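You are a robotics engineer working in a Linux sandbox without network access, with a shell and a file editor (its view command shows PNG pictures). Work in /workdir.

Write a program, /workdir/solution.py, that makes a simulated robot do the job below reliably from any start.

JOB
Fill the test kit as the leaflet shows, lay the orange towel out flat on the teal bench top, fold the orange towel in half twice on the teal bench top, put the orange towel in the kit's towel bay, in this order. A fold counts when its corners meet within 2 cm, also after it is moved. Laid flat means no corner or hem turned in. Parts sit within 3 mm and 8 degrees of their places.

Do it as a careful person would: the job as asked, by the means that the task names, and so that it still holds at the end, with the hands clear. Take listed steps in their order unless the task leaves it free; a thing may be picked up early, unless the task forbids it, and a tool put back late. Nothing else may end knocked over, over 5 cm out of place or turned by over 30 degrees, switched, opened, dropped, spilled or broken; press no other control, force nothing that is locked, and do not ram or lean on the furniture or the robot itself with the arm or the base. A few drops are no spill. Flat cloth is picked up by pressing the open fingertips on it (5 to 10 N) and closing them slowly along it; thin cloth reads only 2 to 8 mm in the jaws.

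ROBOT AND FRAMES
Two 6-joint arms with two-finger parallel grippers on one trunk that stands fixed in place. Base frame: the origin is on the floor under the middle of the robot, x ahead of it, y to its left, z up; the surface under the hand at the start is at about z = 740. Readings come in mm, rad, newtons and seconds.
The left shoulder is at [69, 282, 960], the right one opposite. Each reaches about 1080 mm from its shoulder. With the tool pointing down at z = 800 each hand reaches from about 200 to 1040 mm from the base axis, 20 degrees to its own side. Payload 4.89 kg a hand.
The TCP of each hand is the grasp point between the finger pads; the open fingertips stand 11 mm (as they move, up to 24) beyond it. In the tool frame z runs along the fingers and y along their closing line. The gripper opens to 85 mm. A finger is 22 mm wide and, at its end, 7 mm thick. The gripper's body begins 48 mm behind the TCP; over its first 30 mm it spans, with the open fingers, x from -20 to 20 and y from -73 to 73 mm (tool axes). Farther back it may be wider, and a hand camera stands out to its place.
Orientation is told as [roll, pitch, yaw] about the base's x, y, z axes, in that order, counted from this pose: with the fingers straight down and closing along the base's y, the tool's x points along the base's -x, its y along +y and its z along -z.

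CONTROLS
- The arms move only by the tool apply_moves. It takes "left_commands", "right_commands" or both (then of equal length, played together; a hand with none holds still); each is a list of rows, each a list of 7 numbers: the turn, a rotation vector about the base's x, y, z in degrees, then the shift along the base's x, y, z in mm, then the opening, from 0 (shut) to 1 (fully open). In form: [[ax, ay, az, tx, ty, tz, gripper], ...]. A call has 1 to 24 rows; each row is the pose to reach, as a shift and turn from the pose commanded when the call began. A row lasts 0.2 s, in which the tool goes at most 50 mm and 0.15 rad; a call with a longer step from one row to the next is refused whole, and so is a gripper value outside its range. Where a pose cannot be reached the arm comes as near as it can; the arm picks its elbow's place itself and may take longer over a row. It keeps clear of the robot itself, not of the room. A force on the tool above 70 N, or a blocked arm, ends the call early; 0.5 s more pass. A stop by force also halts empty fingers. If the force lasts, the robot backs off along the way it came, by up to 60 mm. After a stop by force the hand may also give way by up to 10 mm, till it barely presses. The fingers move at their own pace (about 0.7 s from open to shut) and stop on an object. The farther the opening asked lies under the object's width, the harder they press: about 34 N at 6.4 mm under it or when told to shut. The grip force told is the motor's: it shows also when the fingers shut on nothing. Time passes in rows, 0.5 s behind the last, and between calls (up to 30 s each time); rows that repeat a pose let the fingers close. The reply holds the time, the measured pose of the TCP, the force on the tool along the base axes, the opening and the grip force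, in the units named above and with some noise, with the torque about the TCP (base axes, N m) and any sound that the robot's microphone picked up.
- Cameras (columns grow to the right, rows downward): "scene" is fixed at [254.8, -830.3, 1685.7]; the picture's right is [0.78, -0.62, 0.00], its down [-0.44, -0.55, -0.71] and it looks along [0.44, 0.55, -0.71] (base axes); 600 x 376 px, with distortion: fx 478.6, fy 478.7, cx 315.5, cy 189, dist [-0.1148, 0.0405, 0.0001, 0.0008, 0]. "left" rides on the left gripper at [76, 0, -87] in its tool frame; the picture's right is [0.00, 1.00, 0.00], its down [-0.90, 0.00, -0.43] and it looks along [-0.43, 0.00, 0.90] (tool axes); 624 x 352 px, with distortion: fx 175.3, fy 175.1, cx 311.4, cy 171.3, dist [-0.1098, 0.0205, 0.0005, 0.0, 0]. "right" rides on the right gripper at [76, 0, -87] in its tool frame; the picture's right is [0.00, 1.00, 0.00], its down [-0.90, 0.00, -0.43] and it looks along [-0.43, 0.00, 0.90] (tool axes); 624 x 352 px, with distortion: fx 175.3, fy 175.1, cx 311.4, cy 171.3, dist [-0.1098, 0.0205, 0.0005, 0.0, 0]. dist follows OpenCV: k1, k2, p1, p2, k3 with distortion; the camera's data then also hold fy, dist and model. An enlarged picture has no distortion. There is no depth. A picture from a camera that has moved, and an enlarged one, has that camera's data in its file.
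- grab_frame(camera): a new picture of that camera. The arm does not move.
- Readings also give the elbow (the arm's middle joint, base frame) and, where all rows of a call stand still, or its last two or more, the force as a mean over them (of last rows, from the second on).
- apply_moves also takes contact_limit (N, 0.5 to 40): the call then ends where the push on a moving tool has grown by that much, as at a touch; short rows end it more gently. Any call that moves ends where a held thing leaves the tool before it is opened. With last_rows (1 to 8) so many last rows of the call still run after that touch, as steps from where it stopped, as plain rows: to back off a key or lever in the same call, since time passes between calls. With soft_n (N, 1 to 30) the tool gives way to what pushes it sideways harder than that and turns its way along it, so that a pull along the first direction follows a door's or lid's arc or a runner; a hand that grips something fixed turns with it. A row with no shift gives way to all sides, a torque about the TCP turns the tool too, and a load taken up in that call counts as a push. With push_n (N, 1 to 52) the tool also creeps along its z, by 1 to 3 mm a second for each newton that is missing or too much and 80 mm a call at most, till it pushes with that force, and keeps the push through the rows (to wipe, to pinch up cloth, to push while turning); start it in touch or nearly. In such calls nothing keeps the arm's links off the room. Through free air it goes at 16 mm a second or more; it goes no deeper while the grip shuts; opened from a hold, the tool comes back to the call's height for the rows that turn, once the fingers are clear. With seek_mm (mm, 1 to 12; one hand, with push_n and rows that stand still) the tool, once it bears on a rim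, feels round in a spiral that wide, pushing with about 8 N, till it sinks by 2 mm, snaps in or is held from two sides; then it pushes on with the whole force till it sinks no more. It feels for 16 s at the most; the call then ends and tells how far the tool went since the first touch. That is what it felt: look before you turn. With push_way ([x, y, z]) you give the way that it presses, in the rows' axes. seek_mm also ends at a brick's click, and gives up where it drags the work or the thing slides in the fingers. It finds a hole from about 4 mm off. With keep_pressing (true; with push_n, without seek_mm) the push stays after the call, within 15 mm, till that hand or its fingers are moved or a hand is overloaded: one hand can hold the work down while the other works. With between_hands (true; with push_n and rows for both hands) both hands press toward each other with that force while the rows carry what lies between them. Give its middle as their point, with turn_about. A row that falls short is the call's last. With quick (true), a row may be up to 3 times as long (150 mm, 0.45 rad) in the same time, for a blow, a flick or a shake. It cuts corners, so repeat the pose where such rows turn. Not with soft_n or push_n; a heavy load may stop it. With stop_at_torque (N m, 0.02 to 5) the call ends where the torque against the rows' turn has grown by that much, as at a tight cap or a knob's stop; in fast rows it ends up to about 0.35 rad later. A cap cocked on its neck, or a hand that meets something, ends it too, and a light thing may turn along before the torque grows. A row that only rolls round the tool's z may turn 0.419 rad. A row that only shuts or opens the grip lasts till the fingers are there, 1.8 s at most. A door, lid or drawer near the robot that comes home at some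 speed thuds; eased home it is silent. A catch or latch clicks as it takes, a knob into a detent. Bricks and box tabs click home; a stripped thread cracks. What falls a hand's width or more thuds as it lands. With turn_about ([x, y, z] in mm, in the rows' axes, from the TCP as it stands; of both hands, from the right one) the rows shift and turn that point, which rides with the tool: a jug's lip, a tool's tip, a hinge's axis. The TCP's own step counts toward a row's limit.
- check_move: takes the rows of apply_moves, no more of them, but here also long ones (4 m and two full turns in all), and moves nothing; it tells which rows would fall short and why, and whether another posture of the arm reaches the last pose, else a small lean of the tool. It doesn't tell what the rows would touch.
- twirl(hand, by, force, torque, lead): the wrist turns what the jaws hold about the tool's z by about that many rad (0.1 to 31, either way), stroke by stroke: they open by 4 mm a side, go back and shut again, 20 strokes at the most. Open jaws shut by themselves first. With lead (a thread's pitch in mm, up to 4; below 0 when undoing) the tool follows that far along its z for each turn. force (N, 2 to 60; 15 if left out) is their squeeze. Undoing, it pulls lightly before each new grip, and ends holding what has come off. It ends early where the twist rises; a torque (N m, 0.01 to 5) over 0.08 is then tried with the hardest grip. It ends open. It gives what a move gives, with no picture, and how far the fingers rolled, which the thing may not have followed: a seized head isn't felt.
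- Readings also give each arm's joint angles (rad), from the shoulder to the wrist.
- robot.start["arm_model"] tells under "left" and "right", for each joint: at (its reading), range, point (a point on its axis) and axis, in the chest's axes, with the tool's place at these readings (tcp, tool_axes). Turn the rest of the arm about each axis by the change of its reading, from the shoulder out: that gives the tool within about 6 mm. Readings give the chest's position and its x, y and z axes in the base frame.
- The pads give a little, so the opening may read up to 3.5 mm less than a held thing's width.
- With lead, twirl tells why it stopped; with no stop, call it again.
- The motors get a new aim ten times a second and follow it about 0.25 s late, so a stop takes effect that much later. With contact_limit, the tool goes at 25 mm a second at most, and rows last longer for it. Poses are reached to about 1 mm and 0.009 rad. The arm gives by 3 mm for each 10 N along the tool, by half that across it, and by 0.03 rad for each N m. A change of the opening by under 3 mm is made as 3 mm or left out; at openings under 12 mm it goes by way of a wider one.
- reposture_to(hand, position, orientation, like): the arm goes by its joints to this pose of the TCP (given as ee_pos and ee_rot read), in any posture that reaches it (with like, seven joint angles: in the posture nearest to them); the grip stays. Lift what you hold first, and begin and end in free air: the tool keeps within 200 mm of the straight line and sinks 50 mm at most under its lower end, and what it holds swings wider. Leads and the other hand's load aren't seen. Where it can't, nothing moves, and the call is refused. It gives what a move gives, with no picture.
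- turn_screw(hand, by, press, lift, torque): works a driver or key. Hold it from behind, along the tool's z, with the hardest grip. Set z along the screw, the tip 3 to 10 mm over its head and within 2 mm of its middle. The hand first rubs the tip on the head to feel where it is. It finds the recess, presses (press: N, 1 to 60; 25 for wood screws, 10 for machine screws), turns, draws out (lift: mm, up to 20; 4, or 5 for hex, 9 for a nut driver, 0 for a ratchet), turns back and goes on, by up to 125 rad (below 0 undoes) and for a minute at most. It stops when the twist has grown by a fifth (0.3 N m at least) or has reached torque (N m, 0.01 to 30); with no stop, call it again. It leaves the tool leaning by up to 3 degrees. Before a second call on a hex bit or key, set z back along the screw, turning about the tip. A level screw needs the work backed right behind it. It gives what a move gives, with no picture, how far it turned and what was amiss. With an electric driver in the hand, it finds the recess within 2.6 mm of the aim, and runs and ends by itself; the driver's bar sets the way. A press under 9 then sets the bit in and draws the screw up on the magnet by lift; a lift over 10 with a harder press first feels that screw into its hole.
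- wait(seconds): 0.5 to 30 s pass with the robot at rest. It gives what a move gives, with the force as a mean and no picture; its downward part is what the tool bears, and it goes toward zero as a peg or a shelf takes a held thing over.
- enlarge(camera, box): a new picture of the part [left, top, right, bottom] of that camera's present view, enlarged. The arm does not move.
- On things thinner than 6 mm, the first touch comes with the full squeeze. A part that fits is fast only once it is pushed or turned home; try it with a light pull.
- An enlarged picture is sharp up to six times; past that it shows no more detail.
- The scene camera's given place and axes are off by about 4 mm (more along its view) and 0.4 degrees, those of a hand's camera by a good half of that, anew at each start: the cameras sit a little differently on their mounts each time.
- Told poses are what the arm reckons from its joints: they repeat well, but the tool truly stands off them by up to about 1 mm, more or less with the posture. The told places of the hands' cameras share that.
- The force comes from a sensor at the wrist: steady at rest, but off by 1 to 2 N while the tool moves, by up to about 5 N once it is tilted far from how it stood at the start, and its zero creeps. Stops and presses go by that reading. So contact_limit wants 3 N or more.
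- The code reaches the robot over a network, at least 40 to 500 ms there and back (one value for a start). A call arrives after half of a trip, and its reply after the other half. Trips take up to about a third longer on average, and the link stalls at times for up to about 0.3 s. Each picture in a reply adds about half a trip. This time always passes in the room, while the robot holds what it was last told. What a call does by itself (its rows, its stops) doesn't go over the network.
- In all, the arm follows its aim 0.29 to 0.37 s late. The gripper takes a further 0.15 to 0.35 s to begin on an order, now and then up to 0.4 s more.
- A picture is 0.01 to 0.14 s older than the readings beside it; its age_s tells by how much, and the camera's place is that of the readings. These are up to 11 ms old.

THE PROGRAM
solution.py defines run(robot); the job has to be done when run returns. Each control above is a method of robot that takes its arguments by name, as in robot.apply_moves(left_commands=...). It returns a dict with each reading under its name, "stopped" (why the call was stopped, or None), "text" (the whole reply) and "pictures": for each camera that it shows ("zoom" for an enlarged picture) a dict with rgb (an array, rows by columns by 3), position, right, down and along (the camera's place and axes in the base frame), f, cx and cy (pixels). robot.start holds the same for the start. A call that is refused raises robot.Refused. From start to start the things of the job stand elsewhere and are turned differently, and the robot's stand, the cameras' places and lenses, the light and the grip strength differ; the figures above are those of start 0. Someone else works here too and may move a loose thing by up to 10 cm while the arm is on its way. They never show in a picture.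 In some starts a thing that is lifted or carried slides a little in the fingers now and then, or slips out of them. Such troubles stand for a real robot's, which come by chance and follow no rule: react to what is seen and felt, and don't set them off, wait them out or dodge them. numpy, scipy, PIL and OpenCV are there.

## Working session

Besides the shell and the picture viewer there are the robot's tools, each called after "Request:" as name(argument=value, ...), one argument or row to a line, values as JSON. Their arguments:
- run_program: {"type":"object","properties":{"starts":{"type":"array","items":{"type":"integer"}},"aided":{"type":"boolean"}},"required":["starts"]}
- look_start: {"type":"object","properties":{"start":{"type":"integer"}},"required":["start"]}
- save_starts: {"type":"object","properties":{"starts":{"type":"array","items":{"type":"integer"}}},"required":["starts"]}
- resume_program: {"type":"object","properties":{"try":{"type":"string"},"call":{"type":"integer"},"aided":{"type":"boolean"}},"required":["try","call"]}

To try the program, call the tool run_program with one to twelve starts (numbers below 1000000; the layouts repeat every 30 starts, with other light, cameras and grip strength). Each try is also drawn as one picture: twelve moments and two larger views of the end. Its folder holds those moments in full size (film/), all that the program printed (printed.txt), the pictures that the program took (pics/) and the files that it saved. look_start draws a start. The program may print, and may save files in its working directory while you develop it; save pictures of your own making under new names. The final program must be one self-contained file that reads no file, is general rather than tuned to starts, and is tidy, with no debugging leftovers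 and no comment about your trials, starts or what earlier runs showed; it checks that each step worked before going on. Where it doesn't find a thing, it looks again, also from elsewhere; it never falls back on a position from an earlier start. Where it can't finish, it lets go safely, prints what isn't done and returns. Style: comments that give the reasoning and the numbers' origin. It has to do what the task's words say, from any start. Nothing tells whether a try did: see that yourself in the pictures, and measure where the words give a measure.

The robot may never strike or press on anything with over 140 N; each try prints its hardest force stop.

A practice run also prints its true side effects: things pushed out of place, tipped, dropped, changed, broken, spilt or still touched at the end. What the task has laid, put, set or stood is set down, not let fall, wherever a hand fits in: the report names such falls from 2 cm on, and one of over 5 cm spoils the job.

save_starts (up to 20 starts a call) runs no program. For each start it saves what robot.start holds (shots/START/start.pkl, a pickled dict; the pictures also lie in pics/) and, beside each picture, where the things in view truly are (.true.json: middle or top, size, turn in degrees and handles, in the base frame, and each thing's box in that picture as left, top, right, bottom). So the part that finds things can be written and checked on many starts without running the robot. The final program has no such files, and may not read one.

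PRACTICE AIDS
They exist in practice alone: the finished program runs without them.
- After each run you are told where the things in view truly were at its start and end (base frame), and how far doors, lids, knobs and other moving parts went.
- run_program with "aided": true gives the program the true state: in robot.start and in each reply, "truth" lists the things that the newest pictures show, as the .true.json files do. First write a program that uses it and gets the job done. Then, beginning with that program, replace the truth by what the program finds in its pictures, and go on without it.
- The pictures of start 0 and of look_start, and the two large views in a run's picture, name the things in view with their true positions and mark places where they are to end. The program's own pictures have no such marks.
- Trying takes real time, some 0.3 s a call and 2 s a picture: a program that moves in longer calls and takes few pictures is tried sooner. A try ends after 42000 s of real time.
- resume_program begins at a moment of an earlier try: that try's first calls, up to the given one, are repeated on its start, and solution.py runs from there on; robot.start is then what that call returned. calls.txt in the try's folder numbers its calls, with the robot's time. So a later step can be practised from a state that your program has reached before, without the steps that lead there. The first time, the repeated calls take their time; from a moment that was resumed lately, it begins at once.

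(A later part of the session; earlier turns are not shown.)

```bash
cd /workdir && cat src/60_towel.py
```

```text
# ---------------------------------------------------------------- spreading and folding the towel

TIPS_DOWN = BENCH + tip_length(0)   # the TCP's height when the shut fingertips touch the bench
# A pinch raises a ridge only with 45 mm of cloth or more between the fingers; by a hem, 12 mm of it stay outside.
HEM_INSET, HEM_PINCH, WIDE_PINCH = 37.5, 50.0, 64.0
LENGTHWISE = -90.0                  # the towel is trailed along the bench's long side
# A pinch from above catches only the top layer or two, so the folded towel is taken by an edge that juts out over
# the bench's left side: far enough for a finger to get under it, not so far that it hangs down. The conveyor
# beside the bench leaves room for a lean of 48 degrees.
OVERHANG, EDGE_LEAN = 31.0, 45.0
TWO_SHEETS, FOUR_SHEETS = 1.5, 3.1  # the jaws read 2.3 to 2.9 mm on two sheets and 3.3 to 5.1 mm on four


class Hold:
    """One or two pinches on a line of the towel. turn is the direction across that line, in which they close."""

    def __init__(self, places, turn, openings, twists=None):
        self.places, self.turn, self.openings = places, turn, openings
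        self.twists = twists or {h: 0.0 for h in places}
        self.hands = list(places)
        self.middle = np.mean(list(places.values()), axis=0)
        self.span = 2 * np.linalg.norm(places[self.hands[0]] - self.middle)
        # The cameras point along the line toward the right hand's end, which is away from the leaflet. Between
        # close hands there is no room for the left one.
        self.wrists = {h: -90 if h == "left" and 0 < self.span < 150 else 90 for h in places}

    def room(self):
        return min(spare_reach(h, at(p, TIPS_DOWN + 120)) for h, p in self.places.items())

    def pose(self, hand, point, height, turn, twist=0.0, lean=0.0):
        """A hand's goal with its fingertips that high over a point, leaning toward the direction turn."""
        # check_move gave these least spans for upright hands; each degree of outward lean wins 10 mm.
        least = np.interp(turn, [-115, -90, -60, -20, 40, 90], [280, 230, 170, 105, 105, 180])
        splay = max(least - self.span, 0) / 10 if len(self.hands) == 2 else 0.0
        axes = (tilted(turn, lean) @ tilted(turn + 90 * SIDES[hand], splay)
                @ facing(min(turn + self.wrists[hand] + twist, most_yaw(hand, point))))
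        return at(point, BENCH + height) - axes[:, 2] * tip_length(0), axes

    def poses(self, middle, height, turn, lean=0.0, opening=None):
        return {h: (*self.pose(h, middle + SIDES[h] * self.span / 2 * heading(turn + 90), height, turn, lean=lean),
                    opening) for h in self.hands}


class Towel:
    """Both hands spread and fold the towel; the left one stows it."""

    def __init__(self, arms, eyes, kit):
        self.arms, self.eyes, self.kit = arms, eyes, kit
        self.front = self.left_edge = None
        self.last_seen = kit.case.origin + (50, 565)
        self.leading = np.zeros(2)      # the way in which the towel was last trailed
        self.chance = np.random.default_rng(0)

    def lane(self):
        """The two ends of the stretch along which the towel is trailed: beside the case, before the leaflet."""
        x, y = self.front + 182, max(self.kit.case.origin[1] + 186, -130)
        while spare_reach("left", (x + 135, y, TIPS_DOWN + 290)) < 12 and y < 0:
            y += 5
        return np.array([x, y]), np.array([x, y + 370])

    def parked(self, hand, beside):
        side = SIDES[hand]
        return np.array([450, side * max(side * beside + 330, 330), 1050])

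    def travel(self, goals):
        """Takes both hands to their goals over the things on the bench. They change places along x only while
        they are well apart along y, or the forearms would cross."""
        def apart(places):
            shift = max(280 - (places["left"][1] - places["right"][1]), 0) / 2
            return {h: places[h] + (0, SIDES[h] * shift, 0) for h in HANDS}

        raised = {h: self.arms.above(h, 850) for h in HANDS}
        legs = [{h: (place, None, None) for h, place in places.items()} for places in (raised, apart(raised))]
        legs += [{h: (place, *goals[h][1:]) for h, place in apart({h: goals[h][0] for h in HANDS}).items()}, goals]
        return self.follow(legs)

    def look_from(self, post, hand):
        self.travel({h: (post if h == hand else self.parked(h, post[1]), facing(), FULL_OPENING) for h in HANDS})
        return self.eyes.look(hand, WIDE)

    def measure_bench(self):
        """Finds the bench's front left corner. Seen from two places and from opposite wrist angles it also gives away
        the shift of the left camera on its mount, which would count twice in the second fold."""
        def errors(q):
            for view in views:
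                view.remount(np.array([*q[2:], 0, 0, 0]))
            return np.concatenate([view.on_plane(pixel, BENCH) - q[:2] for view, pixel in zip(views, pixels)])

        for x, y, z in ((70, 760, 1130), (0, 860, 1220), (0, 640, 1220)):
            corner = find_bench_corner(self.look_from(at(self.kit.case.origin + (x, y), z), "left"))
            if corner is None:
                continue
            views = []
            for offset, yaw in (((200, -45), -90), ((45, -45), -90), ((45, -45), 90)):
                self.arms.move(left=(at(corner + offset + CAMERA_ARM * heading(yaw), 900), facing(yaw), None))
                views.append(self.eyes.look("left", WIDE))
            corners = [find_bench_corner(view) for view in views]
            if all(c is not None and np.linalg.norm(c - corner) < 20 for c in corners):
                pixels = [view.pixels(at(c, BENCH)) for view, c in zip(views, corners)]
                fit = least_squares(errors, [*corner, 0, 0, 0]).x
                self.front, self.left_edge, *self.eyes.mount["left"][:3] = fit
                return
        raise Unfinished("the bench's edges are not to be seen")

    def observe(self, z=BENCH + 2):
        """The towel's outline, from where it was last seen or else from all along the bench."""
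        posts = [self.last_seen] + [np.array([self.front + 230, self.left_edge - y]) for y in (520, 200, 880)]
        shape = None
        for _ in range(6):
            post = at(posts.pop(0) + (15, 0), 1080)
            shape = find_towel(self.look_from(post, "right" if spare_reach("right", post) > 20 else "left"), z) or shape
            if shape is not None:
                self.last_seen = shape.middle
                posts.insert(0, shape.middle)
            if not posts or shape is not None and shape.whole:
                break
        if shape is None:
            raise Unfinished("the towel is not to be seen")
        return shape

    def on_top(self, place):
        """Whether both fingers of a pinch there come down on the bench."""
        return place[0] > self.front + 42 and place[1] < self.left_edge - 42

    def follow(self, stations, **settings):
        return self.arms.move(**{h: [station[h] for station in stations] for h in stations[0]}, **settings)

    def hover(self, hold):
        goals = {h: (*hold.pose(h, p, 90, hold.turn, hold.twists[h]), hold.openings[h]) for h, p in hold.places.items()}
        for h in set(HANDS) - set(goals):
            goals[h] = (self.parked(h, hold.middle[1] + 120 * SIDES[h]), facing(), None)
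        return not self.travel(goals)

    def holding(self, hands):
        return all(self.arms.width(h) > 0.5 for h in hands)

    def pinch(self, hold, raised=False):
        """Pinches up a ridge with each hand; a hand that comes up empty tries again, wider. Cloth that is raised
        above the bench is felt for first."""
        def goal(hand, height, opening):
            return (*hold.pose(hand, hold.places[hand], height, hold.turn, hold.twists[hand]), opening)

        if not self.hover(hold):
            return False
        hands, thickness = hold.hands, 2.0
        if raised:
            hand, opening = hands[0], hold.openings[hands[0]]
            self.arms.move(step=5, options={"contact_limit": 3}, **{hand: goal(hand, 0, opening)})
            thickness = self.arms.position(hand)[2] - tip_length(opening) - BENCH
        for wider in (0, 12, 22):
            openings = {h: min(hold.openings[h] + wider, FULL_OPENING - 1) for h in hands}
            heights = {h: thickness + 5 + tip_length(openings[h]) - tip_length(0) for h in hands}
            if wider:
                self.arms.grip(**openings)
            self.arms.move(**{h: goal(h, heights[h], openings[h]) for h in hands})
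            parts = np.linspace(0, 1, int(max(openings.values()) / 7) + 2)
            self.arms.move(options={"push_n": 8},
                           **{h: [goal(h, heights[h], openings[h] * (1 - part)) for part in parts] for h in hands})
            self.arms.move(step=12, **{h: goal(h, thickness + 18, 0) for h in hands})
            hands = [h for h in hold.hands if not self.holding([h])]
            if not hands:
                return True
        self.let_go(hold.hands, WIDE_PINCH)
        return False

    def let_go(self, hands, opening):
        self.arms.grip(**{h: opening for h in hands})
        self.lift_off(hands)

    def lift_off(self, hands):
        self.arms.move(step=25, **{h: (self.arms.above(h, TIPS_DOWN + 75), None, None) for h in hands})

    def smooth_out(self, hold, place, turn, way, height, drag=0.0, opening=WIDE_PINCH):
        """Opens the fingers while they press: the rear one stays and pins the cloth, the front one wipes it out."""
        ahead = way * heading(turn)
        self.follow([hold.poses(place + (drag * min(k, 1) + width / 2) * ahead, height, turn, opening=width)
                     for k, width in enumerate([0, *np.linspace(0, opening, 6)])], options={"push_n": 6})
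        self.lift_off(hold.hands)

    def set_down(self, hold, end, way):
        """Lands the flap that hangs out of the fingers so that it points ahead, and wipes the ridge flat."""
        ahead = self.leading = way * heading(LENGTHWISE)
        low = 3 + max(self.arms.width(h) for h in hold.hands) / 2
        # Going back on the last stretch keeps the flap from being tucked under.
        back = end - 18 * ahead
        self.follow([hold.poses(end, low + 24, LENGTHWISE), hold.poses(back, low, LENGTHWISE)], step=15)
        self.smooth_out(hold, back, LENGTHWISE, way, low, drag=22)

    # ------------------------------------------------------------ laying it flat

    def seat_at(self, shape, tip, inward):
        """Place, closing direction and opening for pinching the towel by a tip, closing roughly along inward."""
        if tip.square:
            across, along = sorted(tip.sides, key=lambda side: -side @ inward)
            return tip.place + across * HEM_INSET + along * 15, angle_of(across), HEM_PINCH
        return shape.seat(tip.place, inward, 20), angle_of(inward), WIDE_PINCH

    def hold_for(self, shape, edge):
        """The way for the two hands to take an edge by its ends, or None."""
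        for tips in (edge.tips, edge.tips[::-1]):
            seats = {h: self.seat_at(shape, tip, -edge.outward) for h, tip in zip(HANDS, tips)}
            turn = wrapped(angle_of(seats["left"][0] - seats["right"][0]) - 90)
            hold = Hold({h: s[0] for h, s in seats.items()}, turn, {h: s[2] for h, s in seats.items()},
                        {h: wrapped(s[1] - turn, 180) for h, s in seats.items()})
            within_reach = -118 < turn <= 62 and hold.room() > 10 and hold.span > 150
            if within_reach and all(map(self.on_top, hold.places.values())):
                return hold
        return None

    def spread(self, hold, outward):
        """Lifts an edge, draws it taut and trails the towel down behind it."""
        if not self.pinch(hold):
            return
        way = np.sign(outward @ heading(hold.turn))
        start, end = self.lane()[::-int(way)]
        middle = (start + end) / 2
        hold.span = min(hold.span - 8, SIDE)
        stopped = self.follow([hold.poses(hold.middle + (middle - hold.middle) * (0.2 + 0.8 * part),
                                          130 + 170 * min(1.5 * part, 1), hold.turn + (LENGTHWISE - hold.turn) * part)
                               for part in (0, 0.33, 0.67, 1)], step=40)
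        if not stopped and hold.span < SIDE - 10:
            stations = []
            for hold.span in np.arange(hold.span + 8, SIDE + 1, 8):
                stations.append(hold.poses(middle, 300, LENGTHWISE))
            self.follow(stations, options={"contact_limit": 3})
            left, right = (self.arms.position(h) + self.arms.axes(h)[:, 2] * tip_length(0) for h in HANDS)
            hold.span = np.linalg.norm(left - right) - 5
        self.follow([hold.poses(start + part * (end - start), z, LENGTHWISE) for part, z in ((0, 285), (0.96, 38))],
                    step=35)
        self.set_down(hold, end, way)
        self.last_seen = end - 0.2 * (end - start)

    def drag(self, place, closing, opening, raised=False):
        """Lifts the towel by one pinch and trails it out to its length, within reach of both hands."""
        hand = max(HANDS, key=lambda h: spare_reach(h, at(place, 900)))
        hold = Hold({hand: place}, wrapped(closing + 90, 180) - 90, {hand: opening})
        if not self.pinch(hold, raised):
            return
        way = SIDES[hand]
        start, end = self.lane()[::-int(way)]
        other = "right" if hand == "left" else "left"
        self.arms.move(**{hand: (at(place, TIPS_DOWN + (300 if raised else 220)), None, None),
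                          other: (self.parked(other, end[1]), None, None)})
        self.follow([hold.poses(start + part * (end - start), z, LENGTHWISE)
                     for part, z in ((-0.1 if hand == "left" else 0, 340), (0.96, 38))], step=40)
        self.set_down(hold, end, way)
        self.last_seen = end - 0.35 * (end - start)

    def wipe_corner(self, quad, k):
        outward = unit(quad.outward[k - 1] + quad.outward[k])
        # A corner that is turned in reaches twice as far inward as its fold does; the wipe begins behind it.
        inset = np.clip(2 * quad.blunt[k] + 14, 36, 90)
        place = quad.corners[k] - inset * outward
        hand = max(HANDS, key=lambda h: spare_reach(h, at(place, 900)))
        hold = Hold({hand: place}, wrapped(angle_of(outward) + 90, 180) - 90, {hand: 0.0})
        if self.hover(hold):
            self.follow([hold.poses(place, 5, hold.turn)])
            self.smooth_out(hold, place, hold.turn, np.sign(outward @ heading(hold.turn)), 5,
                            opening=min(inset + 14, FULL_OPENING))

    def improve(self, shape, idle, turn_over=False):
        """Takes the likeliest hem. The longer nothing has improved, the more is left to chance. Trailed the other
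        way, the towel comes to lie on its other face."""
        choices = []
        for edge in shape.edges():
            hold = self.hold_for(shape, edge) if edge.length > 170 else None
            if hold is None:
                continue
            cost = 0.8 * max(290 - edge.length, 0) + 4 * max(edge.length - 305, 0) + 1.5 * edge.bulge + 0.3 * edge.dent
            cost += sum(35 * (not tip.square) + 20 * (not tip.real) for tip in edge.tips)
            cost += sum(min(300 * shape.roughness(p, hold.turn + hold.twists[h]), 50) for h, p in hold.places.items())
            # What trailed has hung free and is likely to be a hem; the edge that led was bunched in the fingers.
            cost += 30 * edge.outward @ self.leading + self.chance.uniform(0, 50 * idle)
            choices.append((cost, hold, -edge.outward if turn_over else edge.outward))
        if choices:
            self.spread(*min(choices, key=lambda choice: choice[0])[1:])
            return
        seats = [(60 * tip.square + self.chance.uniform(0, 50 * idle) + np.linalg.norm(tip.place - shape.middle),
                  self.seat_at(shape, tip, unit(shape.middle - tip.place))) for tip in shape.tips]
        seats = [(merit, seat) for merit, seat in seats if self.on_top(seat[0])] + [(0, (shape.middle, 0, WIDE_PINCH))]
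        self.drag(*max(seats, key=lambda seat: seat[0])[1])

    def lay_flat(self):
        """Works on the towel until its outline is a full square, and returns that."""
        best, idle, wipes = 0.0, 0, 0
        for attempt in range(20):
            shape = self.observe()
            quad = Quad(shape)
            # Wrinkles leave a corner up to 7 mm short of where its hems meet; one that is turned in stays 13 mm short.
            blunt = quad.blunt.max()
            # Smooth cloth covers 94 to 97 % of the taut square. A ripple is put up with only if it keeps coming back.
            smooth = shape.share > (0.938 if attempt < 8 else 0.92)
            if smooth and quad.measures(SIDE, SIDE, 4) and (blunt < 5 or wipes):
                return quad
            nearly = shape.share > 0.9 and quad.lengths.min() > 0.92 * SIDE and quad.lengths.max() < 1.05 * SIDE
            if nearly and 5 <= blunt < 45 and wipes < (2 if blunt < 11 else 1):
                wipes += 1
                for k in np.flatnonzero(quad.blunt >= max(5, blunt / 2)):
                    self.wipe_corner(quad, k)
            elif nearly and 11 <= blunt < 45:
                # A corner that wiping does not open is underneath, and too light to fall open when it hangs.
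                self.improve(shape, 0, turn_over=True)
                quad, wipes = Quad(self.observe()), 0
                k = (quad.blunt * ((quad.corners - self.last_seen) @ self.leading < 0)).argmax()
                if 11 <= quad.blunt[k] < 45:
                    self.wipe_corner(quad, k)
            elif self.kit.case.covers(shape.middle, 20):
                self.drag(shape.seat(self.kit.case.point(BAY_MIDDLE), heading(0), 35), 0, WIDE_PINCH, raised=True)
            else:
                idle = 0 if shape.share > best + 0.03 else min(idle + 1, 3)
                best, wipes = max(best, shape.share), 0
                self.improve(shape, idle)
        raise Unfinished("the towel does not lie flat")

    # ------------------------------------------------------------ folding and stowing

    def first_fold(self, quad):
        """Lifts the towel by its midline, so that it hangs doubled, and trails it down toward the robot."""
        k = quad.side_toward(90)
        left, right = quad.middles[k], quad.middles[k - 2]
        along = unit(left - right)
        hold = Hold({"left": left - 16 * along, "right": right + 16 * along}, wrapped(angle_of(along) - 90),
                    {h: HEM_PINCH for h in HANDS})
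        if not self.pinch(hold):
            return False
        depth = SIDE / 2 - HEM_PINCH / 2
        # Beside the leaflet, and not so near the trunk or so far to the left that the right arm runs out of room.
        start = np.array([max(self.front + 335, 615), min(self.left_edge - 220, 370)])
        while spare_reach("right", at(start - (0, hold.span / 2), TIPS_DOWN + depth + 35)) < 15:
            start[1] -= 5
        self.follow([hold.poses(hold.middle, depth + 35, hold.turn), hold.poses(start, depth + 35, 0)], step=25)
        landing = ((0, depth + 18), (125, depth - 20), (225, 25), (260, 8))
        self.follow([hold.poses(start - (x, 0), z, 0) for x, z in landing], step=30)
        # The ridge stands up between the fingers; going on with them half open lays it over into the crease.
        self.arms.grip(left=26, right=26)
        self.follow([hold.poses(start - (x, 0), z, 0) for x, z in ((300, 10), (320, 78))], step=20)
        self.last_seen = start - (200, 0)
        return True

    def slide(self, quad, length, facing_now, overhang):
        """Draws the folded towel under the lightly pressing fingertips till the side that now faces that direction
        overhangs the left edge. The layers cling to each other better than to the bench, so they move as one."""
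        k = quad.side_toward(facing_now)
        middle, turn = quad.axis(k)
        turn, behind = wrapped(turn), SIDE / 4 - 8
        place = middle + ((quad.middles[k - 2] - middle) @ heading(turn) + length - behind) * heading(turn)
        end = np.array([place[0], self.left_edge + overhang - behind])
        touch = BENCH + tip_length(FULL_OPENING)
        if self.travel({"left": (at(place, 850), facing(turn), FULL_OPENING),
                        "right": (self.parked("right", place[1]), facing(), None)}):
            return False
        self.arms.move(left=(at(place, touch + 10), None, None))
        self.arms.move(left=(at(place, touch - 4), None, None), step=2, options={"contact_limit": 3})
        # The turn is finished before a corner can swing out over the edge.
        for goal in (np.maximum(place, end - (0, 80)), end):
            self.arms.move(left=(at(goal, self.arms.position("left")[2]), facing(90), None), step=12,
                           options={"push_n": 3})
        self.lift_off(["left"])
        self.last_seen = middle + end - place
        return np.linalg.norm(self.arms.position("left")[:2] - end) < 10

    def jaw(self, point, height, lean, opening, turn):
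        """A goal for the left hand, leaning toward turn, with the tip of its lower finger that high over a point."""
        axes = tilted(turn, lean) @ facing(turn - 90)
        across = axes[:, 1] * np.sign(axes[2, 1])
        return at(point, BENCH + height) + across * opening / 2 - axes[:, 2] * tip_length(opening), axes, opening

    def take_edge(self, quad, aside, thickness):
        """Takes all layers by the overhanging side, that far ahead of its middle: the lower finger comes up under
        them, then the upper one shuts. Returns the fingertips' place and the outward direction, or None if the jaws
        hold less than that thickness."""
        middle, turn = quad.axis(quad.side_toward(90))
        outward = heading(turn)
        brink = middle + aside * heading(turn - 90)
        brink = brink + (self.left_edge - brink[1]) / outward[1] * outward

        def stations(*path):
            return [self.jaw(brink + out * outward, z, EDGE_LEAN, opening, turn) for out, z, opening in path]

        if self.travel({"left": stations((48, 70, 84))[0], "right": (self.parked("right", brink[1]), facing(), None)}):
            return None
        self.arms.move(left=stations((48, -15, 84)), step=30)
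        self.arms.move(left=stations((35, -32, 84), (6, -32, 84)), step=20, options={"contact_limit": 8})
        # The hem sticks to the pad, so the finger swings outward as it rises, to keep the cloth straight.
        self.arms.move(left=stations((14, -20, 76), (15, -10, 64), (11, 8, 50)), step=8)
        self.arms.move(left=stations(*[(11, 8, opening) for opening in (38, 26, 14, 0)]))
        self.arms.grip(left=0)
        if self.arms.width("left") > thickness:
            return brink + 11 * outward, turn
        self.arms.move(left=stations((20, 8, 40), (55, 25, 40), (55, 80, 40)), step=15)
        return None

    def pick_up(self, quad, facing_now, overhang, aside, thickness):
        """Slides the folded towel to the edge and takes it there; a grip that misses a layer is tried again with more
        overhang. Returns the outline, the fingertips' place and the outward direction, or None."""
        length = quad.length_toward(facing_now)
        for more in (0, 3, 7, 11):
            if not self.slide(quad, length, facing_now, overhang + more):
                return None
            quad, facing_now = Quad(self.observe()), 90
            if not quad.measures(max(length, SIDE / 2), SIDE / 2, 14):
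                return None
            # The end that juts out droops and looks short, so the overhang is told from the other end.
            if abs(quad.middles[:, 1].min() + length - self.left_edge - overhang - more) < 9:
                taken = self.take_edge(quad, aside, thickness)
                if taken:
                    return (quad, *taken)
                quad = Quad(self.observe())
        return None

    def second_fold(self, quad):
        """Turns the overhanging end of the strip over onto its other end, as one turns a page."""
        # The corners are on the long side away from the robot, so the grip is a little to that side.
        aside, length = 12.0, quad.length_toward(90)
        taken = self.pick_up(quad, 90, OVERHANG, aside, TWO_SHEETS)
        if not taken:
            return False
        quad, seat, turn = taken
        outward = heading(turn)
        reach = (seat - quad.corners[(quad.corners @ heading(turn - 135)).argmax()]) @ outward
        far = seat - reach * outward

        def stations(*path):
            return [self.jaw(far + s * outward, z, lean, opening, turn) for s, z, lean, opening in path]

        self.arms.move(left=stations((240, 58, 35, 0), (160, 118, 0.1, 0)), step=20)
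        # The lying half may have slid meanwhile; from up here its end is in plain view.
        shape = find_towel(self.eyes.look("left", [162, 40, 462, 250]), BENCH + 3)
        if shape is not None:
            along, across = turned(shape.outline - far, -turn).T
            end = along[(np.abs(along) < 25) & (np.abs(across + 35) < 18)]
            flanks = across[np.abs(along - 35) < 12]
            if len(end) > 25 and len(flanks) > 30 and abs(np.ptp(flanks) - SIDE / 2) < 15:
                far = far + turned((np.median(end), (flanks.min() + flanks.max()) / 2 - aside), turn)
        # The hem falls beyond the fingertips by as much as it stands in the jaws, less 4 mm that the lying half is
        # pushed on. Stowing will work the top layers back by 2 mm and sideways by 3, which is allowed for here.
        bite = np.clip(length - (seat - far) @ outward, 14, 28)
        end, far = bite - 4 - 2, far + 3 * heading(turn + 90)
        self.arms.move(left=stations((end + 80, 100, -25, 0), (end + 30, 55, -38, 0), (end, 12, -38, 0)), step=20)
        self.arms.move(left=stations(*[(end, 12, -38, opening) for opening in (14, 24, 34)]))
        self.arms.move(left=stations((end - 35, 12, -38, 34), (end - 50, 82, -38, 34)), step=12)
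        self.last_seen = far + SIDE / 4 * outward
        return True

    def stow(self, quad):
        """Carries the stack by its free edges, which keeps the layers together, and trails it down into the bay."""
        self.kit.locate_case()
        aside = -15.0
        # The stack is stiffer than the strip, and its shortest layer needs a good hold too.
        taken = self.pick_up(quad, -90, OVERHANG + 3, aside, FOUR_SHEETS)
        if not taken:
            return False
        _, seat, turn = taken
        bay, along = self.kit.case.point(BAY_MIDDLE + (aside, 0)), 90 + self.kit.case.yaw

        def station(s, z, lean, opening=0.0):
            return self.jaw(bay + s * heading(along), BAY_FLOOR - BENCH + z, lean, opening, along)

        # Where the bay is at the end of the arm's reach, the hand leans flatter, then lands short and pushes on.
        for short, flatter in [(max(extra - 9, 0), min(extra, 9)) for extra in range(0, 45, 3)]:
            if spare_reach("left", *station(short - 48, 120, EDGE_LEAN + flatter)[:2]) > 5:
                break
        lifting = [self.jaw(seat - s * heading(turn), z, EDGE_LEAN, 0, turn)
                   for s, z in ((35, 60), (90, 125), (110, 185))]
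        self.arms.move(left=lifting, right=[(self.parked("right", bay[1]), None, None)] * len(lifting), step=30)
        self.arms.move(left=station(short, 181, EDGE_LEAN + flatter), step=35)
        # The hanging crease touches down near the bay's far wall; the hand then draws back as it sinks.
        landing = ((short - 45, 165, 45 + flatter), (short - 48, 120, 45 + flatter), (short, 82, 45),
                   (short + 36, 42, 42), (short / 2 + 52, 17, 35), (52, 16, 35))
        self.arms.move(left=[station(*stop) for stop in landing], step=16)
        self.arms.move(left=[station(52, 16, 35, opening) for opening in (14, 26, 36)])
        self.arms.move(left=[station(84, 26, 35, 36), station(105, 96, 35, 36)], step=12)
        self.last_seen = bay
        return True

    def is_stowed(self):
        shape = self.observe(BAY_FLOOR + 9)
        self.kit.inspect()
        inside = np.abs(self.kit.case.local(shape.outline) - BAY_MIDDLE) < BAY_SIZE / 2 + 3
        # A lower layer that has buckled shows only as a dent in a side.
        quad = Quad(shape)
        return bool(inside.all()) and quad.measures(SIDE / 2, SIDE / 2, 8) and quad.ragged < 6

    def put_away(self):
        """A fold that has not come out neat is shaken out and made anew."""
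        self.measure_bench()
        for _ in range(4):
            if not self.first_fold(self.lay_flat()):
                continue
            quad = Quad(self.observe())
            if not (quad.measures(SIDE, SIDE / 2, 10) and self.second_fold(quad)):
                continue
            quad = Quad(self.observe())
            if quad.measures(SIDE / 2, SIDE / 2, 8) and self.stow(quad) and self.is_stowed():
                return
        raise Unfinished("the towel is not folded neatly and stowed")
```

```bash
cd /workdir && cat src/50_towel_vision.py src/90_run.py; cat dev/t42.py; cat dev/t41.py
```

```text
# ---------------------------------------------------------------- seeing the towel

SIDE = 300.0     # of the square towel


class Tip:
    """A corner of the outline. sides point away from it; blunt is how far the cloth stays short of it."""

    def __init__(self, place, sides, blunt, index, real=True):
        self.place, self.sides, self.blunt, self.index, self.real = place, sides, blunt, index, real
        self.angle = abs(wrapped(angle_of(sides[0]) - angle_of(sides[1])))
        self.square = abs(self.angle - 90) < 14 and blunt < 3.5


class Edge:
    """The stretch of outline from one tip to another; bulge and dent are how far it leaves their chord."""

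    def __init__(self, shape, first, second):
        self.tips = first, second
        chord = second.place - first.place
        self.length, self.middle = np.linalg.norm(chord), (first.place + second.place) / 2
        self.outward = turned(unit(chord), 90)
        path = shape.along(first.index, np.arange((second.index - first.index) % len(shape.outline)))
        offsets = (path - self.middle) @ self.outward
        self.bulge, self.dent = max(offsets.max(), 0), max(-offsets.min(), 0)


def fit_line(points):
    """A point on the best line and its direction, from the first points toward the last."""
    middle = points.mean(0)
    direction = np.linalg.svd(points - middle, full_matrices=False)[2][0]
    return middle, direction * np.sign(direction @ (points[-1] - points[0]))


def cross(a, b):
    return a[..., 0] * b[..., 1] - a[..., 1] * b[..., 0]


def meet(first, second):
    (p, u), (q, v) = first, second
    return p + u * cross(q - p, v) / (cross(u, v) or 1e-9)


class Shape:
    """The towel's outline from above, clockwise, with a point for each mm of its length."""

    def __init__(self, plan, mask):
        self.plan, self.mask = plan, mask
        self.share = mask.sum() * plan.grain ** 2 / SIDE ** 2
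        self.middle = plan.point(np.argwhere(mask).mean(0)[::-1])
        self.whole = bool(plan.seen[cv2.dilate(mask, plan.disc(7)) > 0].all())
        ring = plan.point(max(cv2.findContours(mask, cv2.RETR_EXTERNAL, cv2.CHAIN_APPROX_NONE)[0], key=len)[:, 0])
        ring = ndimage.gaussian_filter1d(ring, 1.0, axis=0, mode="wrap")
        run = np.concatenate([[0], np.cumsum(np.linalg.norm(np.diff(ring, axis=0), axis=1))])
        self.outline = np.stack([np.interp(np.arange(run[-1]), run, ring[:, k]) for k in (0, 1)], -1)
        self.tips = self.find_tips()
        # Flat terry changes its brightness by under 1 % a mm; creases do by 2 % and more.
        inner = cv2.erode(mask, plan.disc(7)).astype(np.float32)
        shade = cv2.GaussianBlur(np.log(plan.rgb.sum(-1, dtype=np.float32) + 10) * inner, (0, 0), 2)
        shade /= np.maximum(cv2.GaussianBlur(inner, (0, 0), 2), 1e-3)
        self.creases = ((np.hypot(*np.gradient(shade)) * inner > 0.015) | (mask == 0)).astype(np.float32)

    def along(self, index, steps):
        return self.outline[(index + np.asarray(steps)) % len(self.outline)]

    def find_tips(self):
        back, ahead = (np.roll(self.outline, steps, 0) - self.outline for steps in (14, -14))
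        bend = 180 - np.degrees(np.arctan2(cross(back, ahead), (back * ahead).sum(1))) % 360
        tips = []
        for index in np.flatnonzero((bend > 35) & (bend == ndimage.maximum_filter1d(bend, 25, mode="wrap"))):
            lines = [fit_line(self.along(index, way * np.arange(5, 24))) for way in (-1, 1)]
            sharp = abs(cross(lines[0][1], lines[1][1])) > 0.3
            place = meet(*lines) if sharp else self.outline[index]
            blunt = np.linalg.norm(self.along(index, np.arange(-8, 9)) - place, axis=1).min()
            tips.append(Tip(place if blunt < 6 else self.outline[index], [u for _, u in lines], blunt, index))
        return tips

    def roughness(self, place, closing):
        """The share of the strip that a pinch gathers there which is creased or bare."""
        lengthwise, crosswise = np.meshgrid(np.arange(-28, 29, 2), np.arange(-8, 9, 2))
        strip = place + turned(np.stack([lengthwise, crosswise], -1), closing)
        return float(self.plan.sample(self.creases, strip).mean())

    def hem_end(self, corner, way):
        """The farthest place, going one way from a corner, up to which the outline may be a single smooth hem."""
        free = min((way * (tip.index - corner.index) - 1) % len(self.outline) for tip in self.tips)
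        for length in range(min(free - 15, 280), 175, -10):
            direction = fit_line(self.along(corner.index, way * np.arange(length - 40, length)))[1]
            place, inward = self.along(corner.index, way * length), turned(direction, -90 * way)
            if self.roughness(place - 15 * direction + 37 * inward, angle_of(inward)) < 0.04:
                return Tip(place, [-direction, inward], 0.0, corner.index + way * length, real=False)
        return None

    def edges(self):
        pairs = [(a, b) for a in self.tips for b in self.tips if a is not b]
        pairs += [(tip, self.hem_end(tip, way))[::way] for tip in self.tips if tip.square for way in (1, -1)]
        return [Edge(self, a, b) for a, b in pairs if a and b]

    def seat(self, point, closing, reach, breadth=10.0):
        """The place nearest to the point where a strip that long and broad each way lies on the cloth."""
        size = int(np.hypot(reach, breadth) / self.plan.grain) + 1
        offsets = np.stack(np.meshgrid(*[np.arange(-size, size + 1) * self.plan.grain] * 2), -1)
        footprint = (np.abs(offsets @ closing) <= reach) & (np.abs(cross(offsets, closing)) <= breadth)
        places = self.plan.point(np.argwhere(cv2.erode(self.mask, footprint.astype(np.uint8)))[:, ::-1])
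        return places[np.linalg.norm(places - point, axis=1).argmin()] if len(places) else self.middle


class Quad:
    """The four straight sides that fit a shape best. Side k runs clockwise from corner k to corner k + 1."""

    def __init__(self, shape):
        turn = cv2.minAreaRect(shape.outline.astype(np.float32))[2]
        ends = [(shape.outline @ heading(turn + 45 - 90 * k)).argmax() for k in range(5)]
        paths = [shape.along(a, np.arange(max((b - a) % len(shape.outline), 20))) for a, b in zip(ends, ends[1:])]
        lines = [fit_line(path[len(path) // 7:-(len(path) // 7)]) for path in paths]
        self.corners = np.array([meet(lines[k - 1], lines[k]) for k in range(4)])
        self.middles = (self.corners + np.roll(self.corners, -1, 0)) / 2
        self.lengths = np.linalg.norm(self.corners - np.roll(self.corners, -1, 0), axis=1)
        self.outward = np.array([turned(direction, 90) for _, direction in lines])
        # How far the cloth stays short of each corner, and how far any side leaves its line.
        self.blunt = np.array([np.linalg.norm(shape.outline - corner, axis=1).min() for corner in self.corners])
        self.ragged = max(np.abs(cross(path[12:-12] - point, direction)).max(initial=0)
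                          for path, (point, direction) in zip(paths, lines))

    def side_toward(self, direction):
        return int((self.outward @ heading(direction)).argmax())

    def length_toward(self, direction):
        k = self.side_toward(direction)
        return (self.lengths[k - 1] + self.lengths[k - 3]) / 2

    def axis(self, k):
        """A point on the middle line that runs toward side k, and its direction, told from the two flanks alone."""
        return (self.middles[k - 1] + self.middles[k - 3]) / 2, angle_of(self.outward[k - 1] - self.outward[k - 3]) - 90

    def measures(self, length, breadth, slack):
        """Whether it is a neat rectangle of that size. Laid-out cloth is up to 4 % shorter than taut cloth."""
        wanted = np.roll([length, breadth] * 2, self.lengths[:2].argmax())
        return (np.all(self.lengths > 0.96 * wanted - slack) and np.all(self.lengths < wanted + 3 + slack)
                and max(self.ragged, self.blunt.max()) < 4 + slack)


def find_towel(view, z=BENCH + 2):
    """The largest orange patch in the view, or None."""
    plan = Plan(view, view.place[:2] - 520, view.place[:2] + 520, z, 1.0)
    red, green = plan.rgb[..., 0].astype(np.float32), plan.rgb[..., 1]
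    # This ratio is 0.1 where a pixel is half bench and half towel, and holds in shadows and sheen too.
    mask, orange = red - green > 0.1 * (red + green) + 2, coloured(plan.rgb, "orange")
    if view.glares:
        mask, orange = warmth(plan.rgb) > 15, orange | coloured(plan.rgb, "brass")
    count, labels = cv2.connectedComponents(
        cv2.morphologyEx((mask & plan.seen).astype(np.uint8), cv2.MORPH_OPEN, plan.disc(3)))
    areas = np.bincount(labels[orange > 0], minlength=count + 1)
    areas[0] = 0
    return Shape(plan, filled(labels == areas.argmax())) if areas.max() > 2500 else None


def find_bench_corner(view):
    """The x of the bench's front edge and the y of its left edge; None unless both are in view."""
    plan = Plan(view, view.place[:2] - 330, view.place[:2] + 330, BENCH, 0.5)
    teal = cv2.morphologyEx(coloured(plan.rgb, "teal") & plan.seen, cv2.MORPH_OPEN, plan.disc(11))
    depths = []
    # In both of these each row runs from outside of the bench inward.
    for inside, seen in ((teal, plan.seen), (teal.T[:, ::-1], plan.seen.T[:, ::-1])):
        first = inside.argmax(1)
        rows = inside.any(1) & (first > 16) & seen[np.arange(len(first)), first - 16]
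        if rows.sum() * plan.grain < 80:
            return None
        # Where the towel covers the edge the teal begins later, never earlier.
        first = first[rows]
        depths.append(first[np.abs(first - np.sort(first)[len(first) // 4]) <= 4].mean() - 0.5)
    return plan.point((depths[0], len(teal) - 1 - depths[1]))


def let_go_safely(arms):
    """Lowers whatever a hand still holds until it touches, lets go, and lifts the hands clear."""
    for hand in HANDS:
        if arms.opening[hand] == 0 and arms.width(hand) > 0.5:
            lowest = at(arms.position(hand), TIPS_DOWN + 10)
            arms.move(step=10, options={"contact_limit": 4}, **{hand: (lowest, None, None)})
            arms.grip(**{hand: min(arms.width(hand) + 25, FULL_OPENING)})
        arms.move(**{hand: (arms.above(hand, 950), None, None)})


def run(robot):
    arms, eyes = Arms(robot), Eyes(robot)
    kit = Kit(arms, eyes)
    try:
        # Out of the right hand's way, and out of its pictures.
        arms.move(left=(np.array([480.0, 470.0, 1080.0]), facing(), None))
        kit.fill()
        Towel(arms, eyes, kit).put_away()
        print("The towel lies folded in its bay.")
    except (Unfinished, robot.Refused) as trouble:
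        print(f"Not done: the towel is not stowed. What stopped the work: {trouble}.")
        let_go_safely(arms)
    missing = ", ".join(POCKETS[number][0] for number in kit.empty)
    print(f"Not done: these pockets of the kit are empty: {missing}." if missing else "The kit is full.")
import sys; sys.path.insert(0,'/workdir/dev')
from pu import *
from multiprocessing import Pool
R=pickle.load(open('out/folds.pkl','rb'))
def job(r):
    v=view(dict(file=r[2],mount=np.zeros(6))); sh=find_towel(v,746); plan=sh.plan
    inner=cv2.erode(sh.mask,plan.disc(7)).astype(np.float32)
    shade=cv2.GaussianBlur(np.log(plan.rgb.sum(-1,dtype=np.float32)+10)*inner,(0,0),2)/np.maximum(cv2.GaussianBlur(inner,(0,0),2),1e-3)
    g=np.hypot(*np.gradient(shade)); deep=cv2.erode(sh.mask,plan.disc(33))>0
    c=plan.cell(sh.middle).astype(int); h=100 if sh.share<.3 else 170
    im=cv2.resize(np.ascontiguousarray(plan.rgb[c[1]-h:c[1]+h,c[0]-h:c[0]+h][::-1,:,::-1]),(170,170),interpolation=cv2.INTER_AREA)
    return r[0],r[1],sh.share,[int((g[deep]>t).sum()) for t in (0.015,0.022,0.03)],im
if __name__=='__main__':
    with Pool(2) as pool: Z=pool.map(job,R)
    ims=[]
    for name,sel,k in (('stack',lambda s:s<.3,24),('strip',lambda s:s>.3,8)):
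        A=sorted([z for z in Z if sel(z[2])],key=lambda z:-z[3][0])
        print(name,len(A),[(z[0],z[1],z[3]) for z in A[:k]]); print(np.percentile([z[3] for z in A],[50,75,90],axis=0))
        for z in A[:k]:
            cv2.putText(z[4],f'{z[0]} {z[1]} {z[3][0]}',(2,12),0,0.4,(0,255,255),1); ims.append(z[4])
    mont(ims,'/workdir/out/a.png',8,170,170)
"""all pictures taken just after a second fold or a stow: crease area inside"""
import sys; sys.path.insert(0,'/workdir/dev')
from pu import *
from multiprocessing import Pool
def job(run):
    out=[]
    for n,f in enumerate(zooms(run)):
        if n<34: continue
        p=loadpic(f)
        if p['position'][2]<1100: continue
        v=view(dict(file=f,mount=np.zeros(6))); sh=find_towel(v,746)
        if sh is None or not sh.whole or not(0.22<sh.share<0.29 or 0.46<sh.share<0.53): continue
        q=Quad(sh)
        if q.measures(150,150,8) or q.measures(300,150,10): out.append((run[5:8]+'_'+run.split('start')[1],n,f,sh.share,sh.middle))
    return out
if __name__=='__main__':
    with Pool(2) as pool: R=sum(pool.map(job,sorted(glob.glob('runs/029_*')+glob.glob('runs/03[013]_*'))),[])
    pickle.dump(R,open('out/folds.pkl','wb')); print(len(R))
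```

```bash
cd /workdir && cat dev/pu.py; ls runs | tail -40; ls runs/033_start205 runs/033_start205/film; ls runs/033_start205/pics | tail -20; tail -45 runs/033_start205/calls.txt | cut -c1-200
```

```text
"""unaided runs: COLS run:-1,-2 (zoom pictures by index), cropped round the towel"""
import sys; sys.path.insert(0,'/workdir/dev')
from seq import *
def zooms(run): return sorted(glob.glob(run+'/pics/*_zoom.png'),key=lambda f:int(f.split('/')[-1].split('_')[0]))
if __name__=='__main__':
    ims=[]; half=int(sys.argv[2])
    for a in sys.argv[3:]:
        run,ps=a.split(':'); F=zooms('runs/'+run)
        for p in ps.split(','):
            v=view(dict(file=F[int(p)],mount=np.zeros(6))); sh=find_towel(v,748)
            c=(sh.outline.min(0)+sh.outline.max(0))/2 if sh else v.place[:2]
            im=np.ascontiguousarray(Plan(v,c-half,c+half,748,2*half/280).rgb[::-1,:,::-1][:280,:280])
            cv2.putText(im,run.split('start')[-1]+' '+p,(4,16),0,0.5,(0,255,255),1); ims.append(im)
    mont(ims,'/workdir/out/a.png',int(sys.argv[1]),280,280)
029_start147
029_start161
030_start150
030_start151
030_start155
030_start156
030_start157
030_start158
030_start159
030_start160
030_start164
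030_start168
030_start170
030_start171
031_start122
031_start151
031_start159
031_start172
031_start173
031_start174
031_start175
031_start176
031_start178
031_start179
031_start51
031_start62
032_start174
033_start200
033_start201
033_start202
033_start203
033_start204
033_start205
033_start206
033_start207
033_start208
033_start209
033_start210
033_start211
034_start204
runs/033_start205:
calls.txt
film
film.png
pics
printed.txt
solution.py

runs/033_start205/film:
00_0s.png
01_26s.png
02_52s.png
03_89s.png
04_112s.png
05_143s.png
06_178s.png
07_232s.png
08_295s.png
09_413s.png
10_514s.png
11_612s.png
261_zoom.json
261_zoom.png
274_zoom.json
274_zoom.png
286_zoom.json
286_zoom.png
294_zoom.json
294_zoom.png
303_zoom.json
303_zoom.png
308_zoom.json
308_zoom.png
310_zoom.json
310_zoom.png
319_zoom.json
319_zoom.png
333_zoom.json
333_zoom.png
335_zoom.json
335_zoom.png
244 519.0 s apply_moves
245 520.9 s apply_moves
246 522.0 s apply_moves
247 524.2 s apply_moves
248 525.7 s apply_moves
249 529.3 s apply_moves
250 529.4 s enlarge
251 532.4 s apply_moves
252 533.7 s apply_moves
253 536.5 s apply_moves
254 538.7 s apply_moves
255 540.3 s apply_moves
256 541.2 s apply_moves
257 544.0 s apply_moves
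258 544.1 s enlarge
259 547.6 s apply_moves
260 549.0 s apply_moves
261 551.5 s apply_moves
262 554.1 s apply_moves
263 554.2 s enlarge
264 556.0 s apply_moves
265 556.1 s enlarge
266 560.2 s apply_moves
267 561.3 s apply_moves
268 563.0 s apply_moves
269 568.2 s apply_moves
270 570.3 s apply_moves
271 571.9 s apply_moves
272 575.5 s apply_moves
273 575.6 s enlarge
274 578.5 s apply_moves
275 579.9 s apply_moves
276 582.7 s apply_moves
277 584.8 s apply_moves
278 586.4 s apply_moves
279 587.4 s apply_moves
280 591.7 s apply_moves
281 597.5 s apply_moves
282 601.7 s apply_moves
283 603.0 s apply_moves
284 605.8 s apply_moves
285 609.8 s apply_moves
286 609.9 s enlarge
287 611.6 s apply_moves
288 611.7 s enlarge
```

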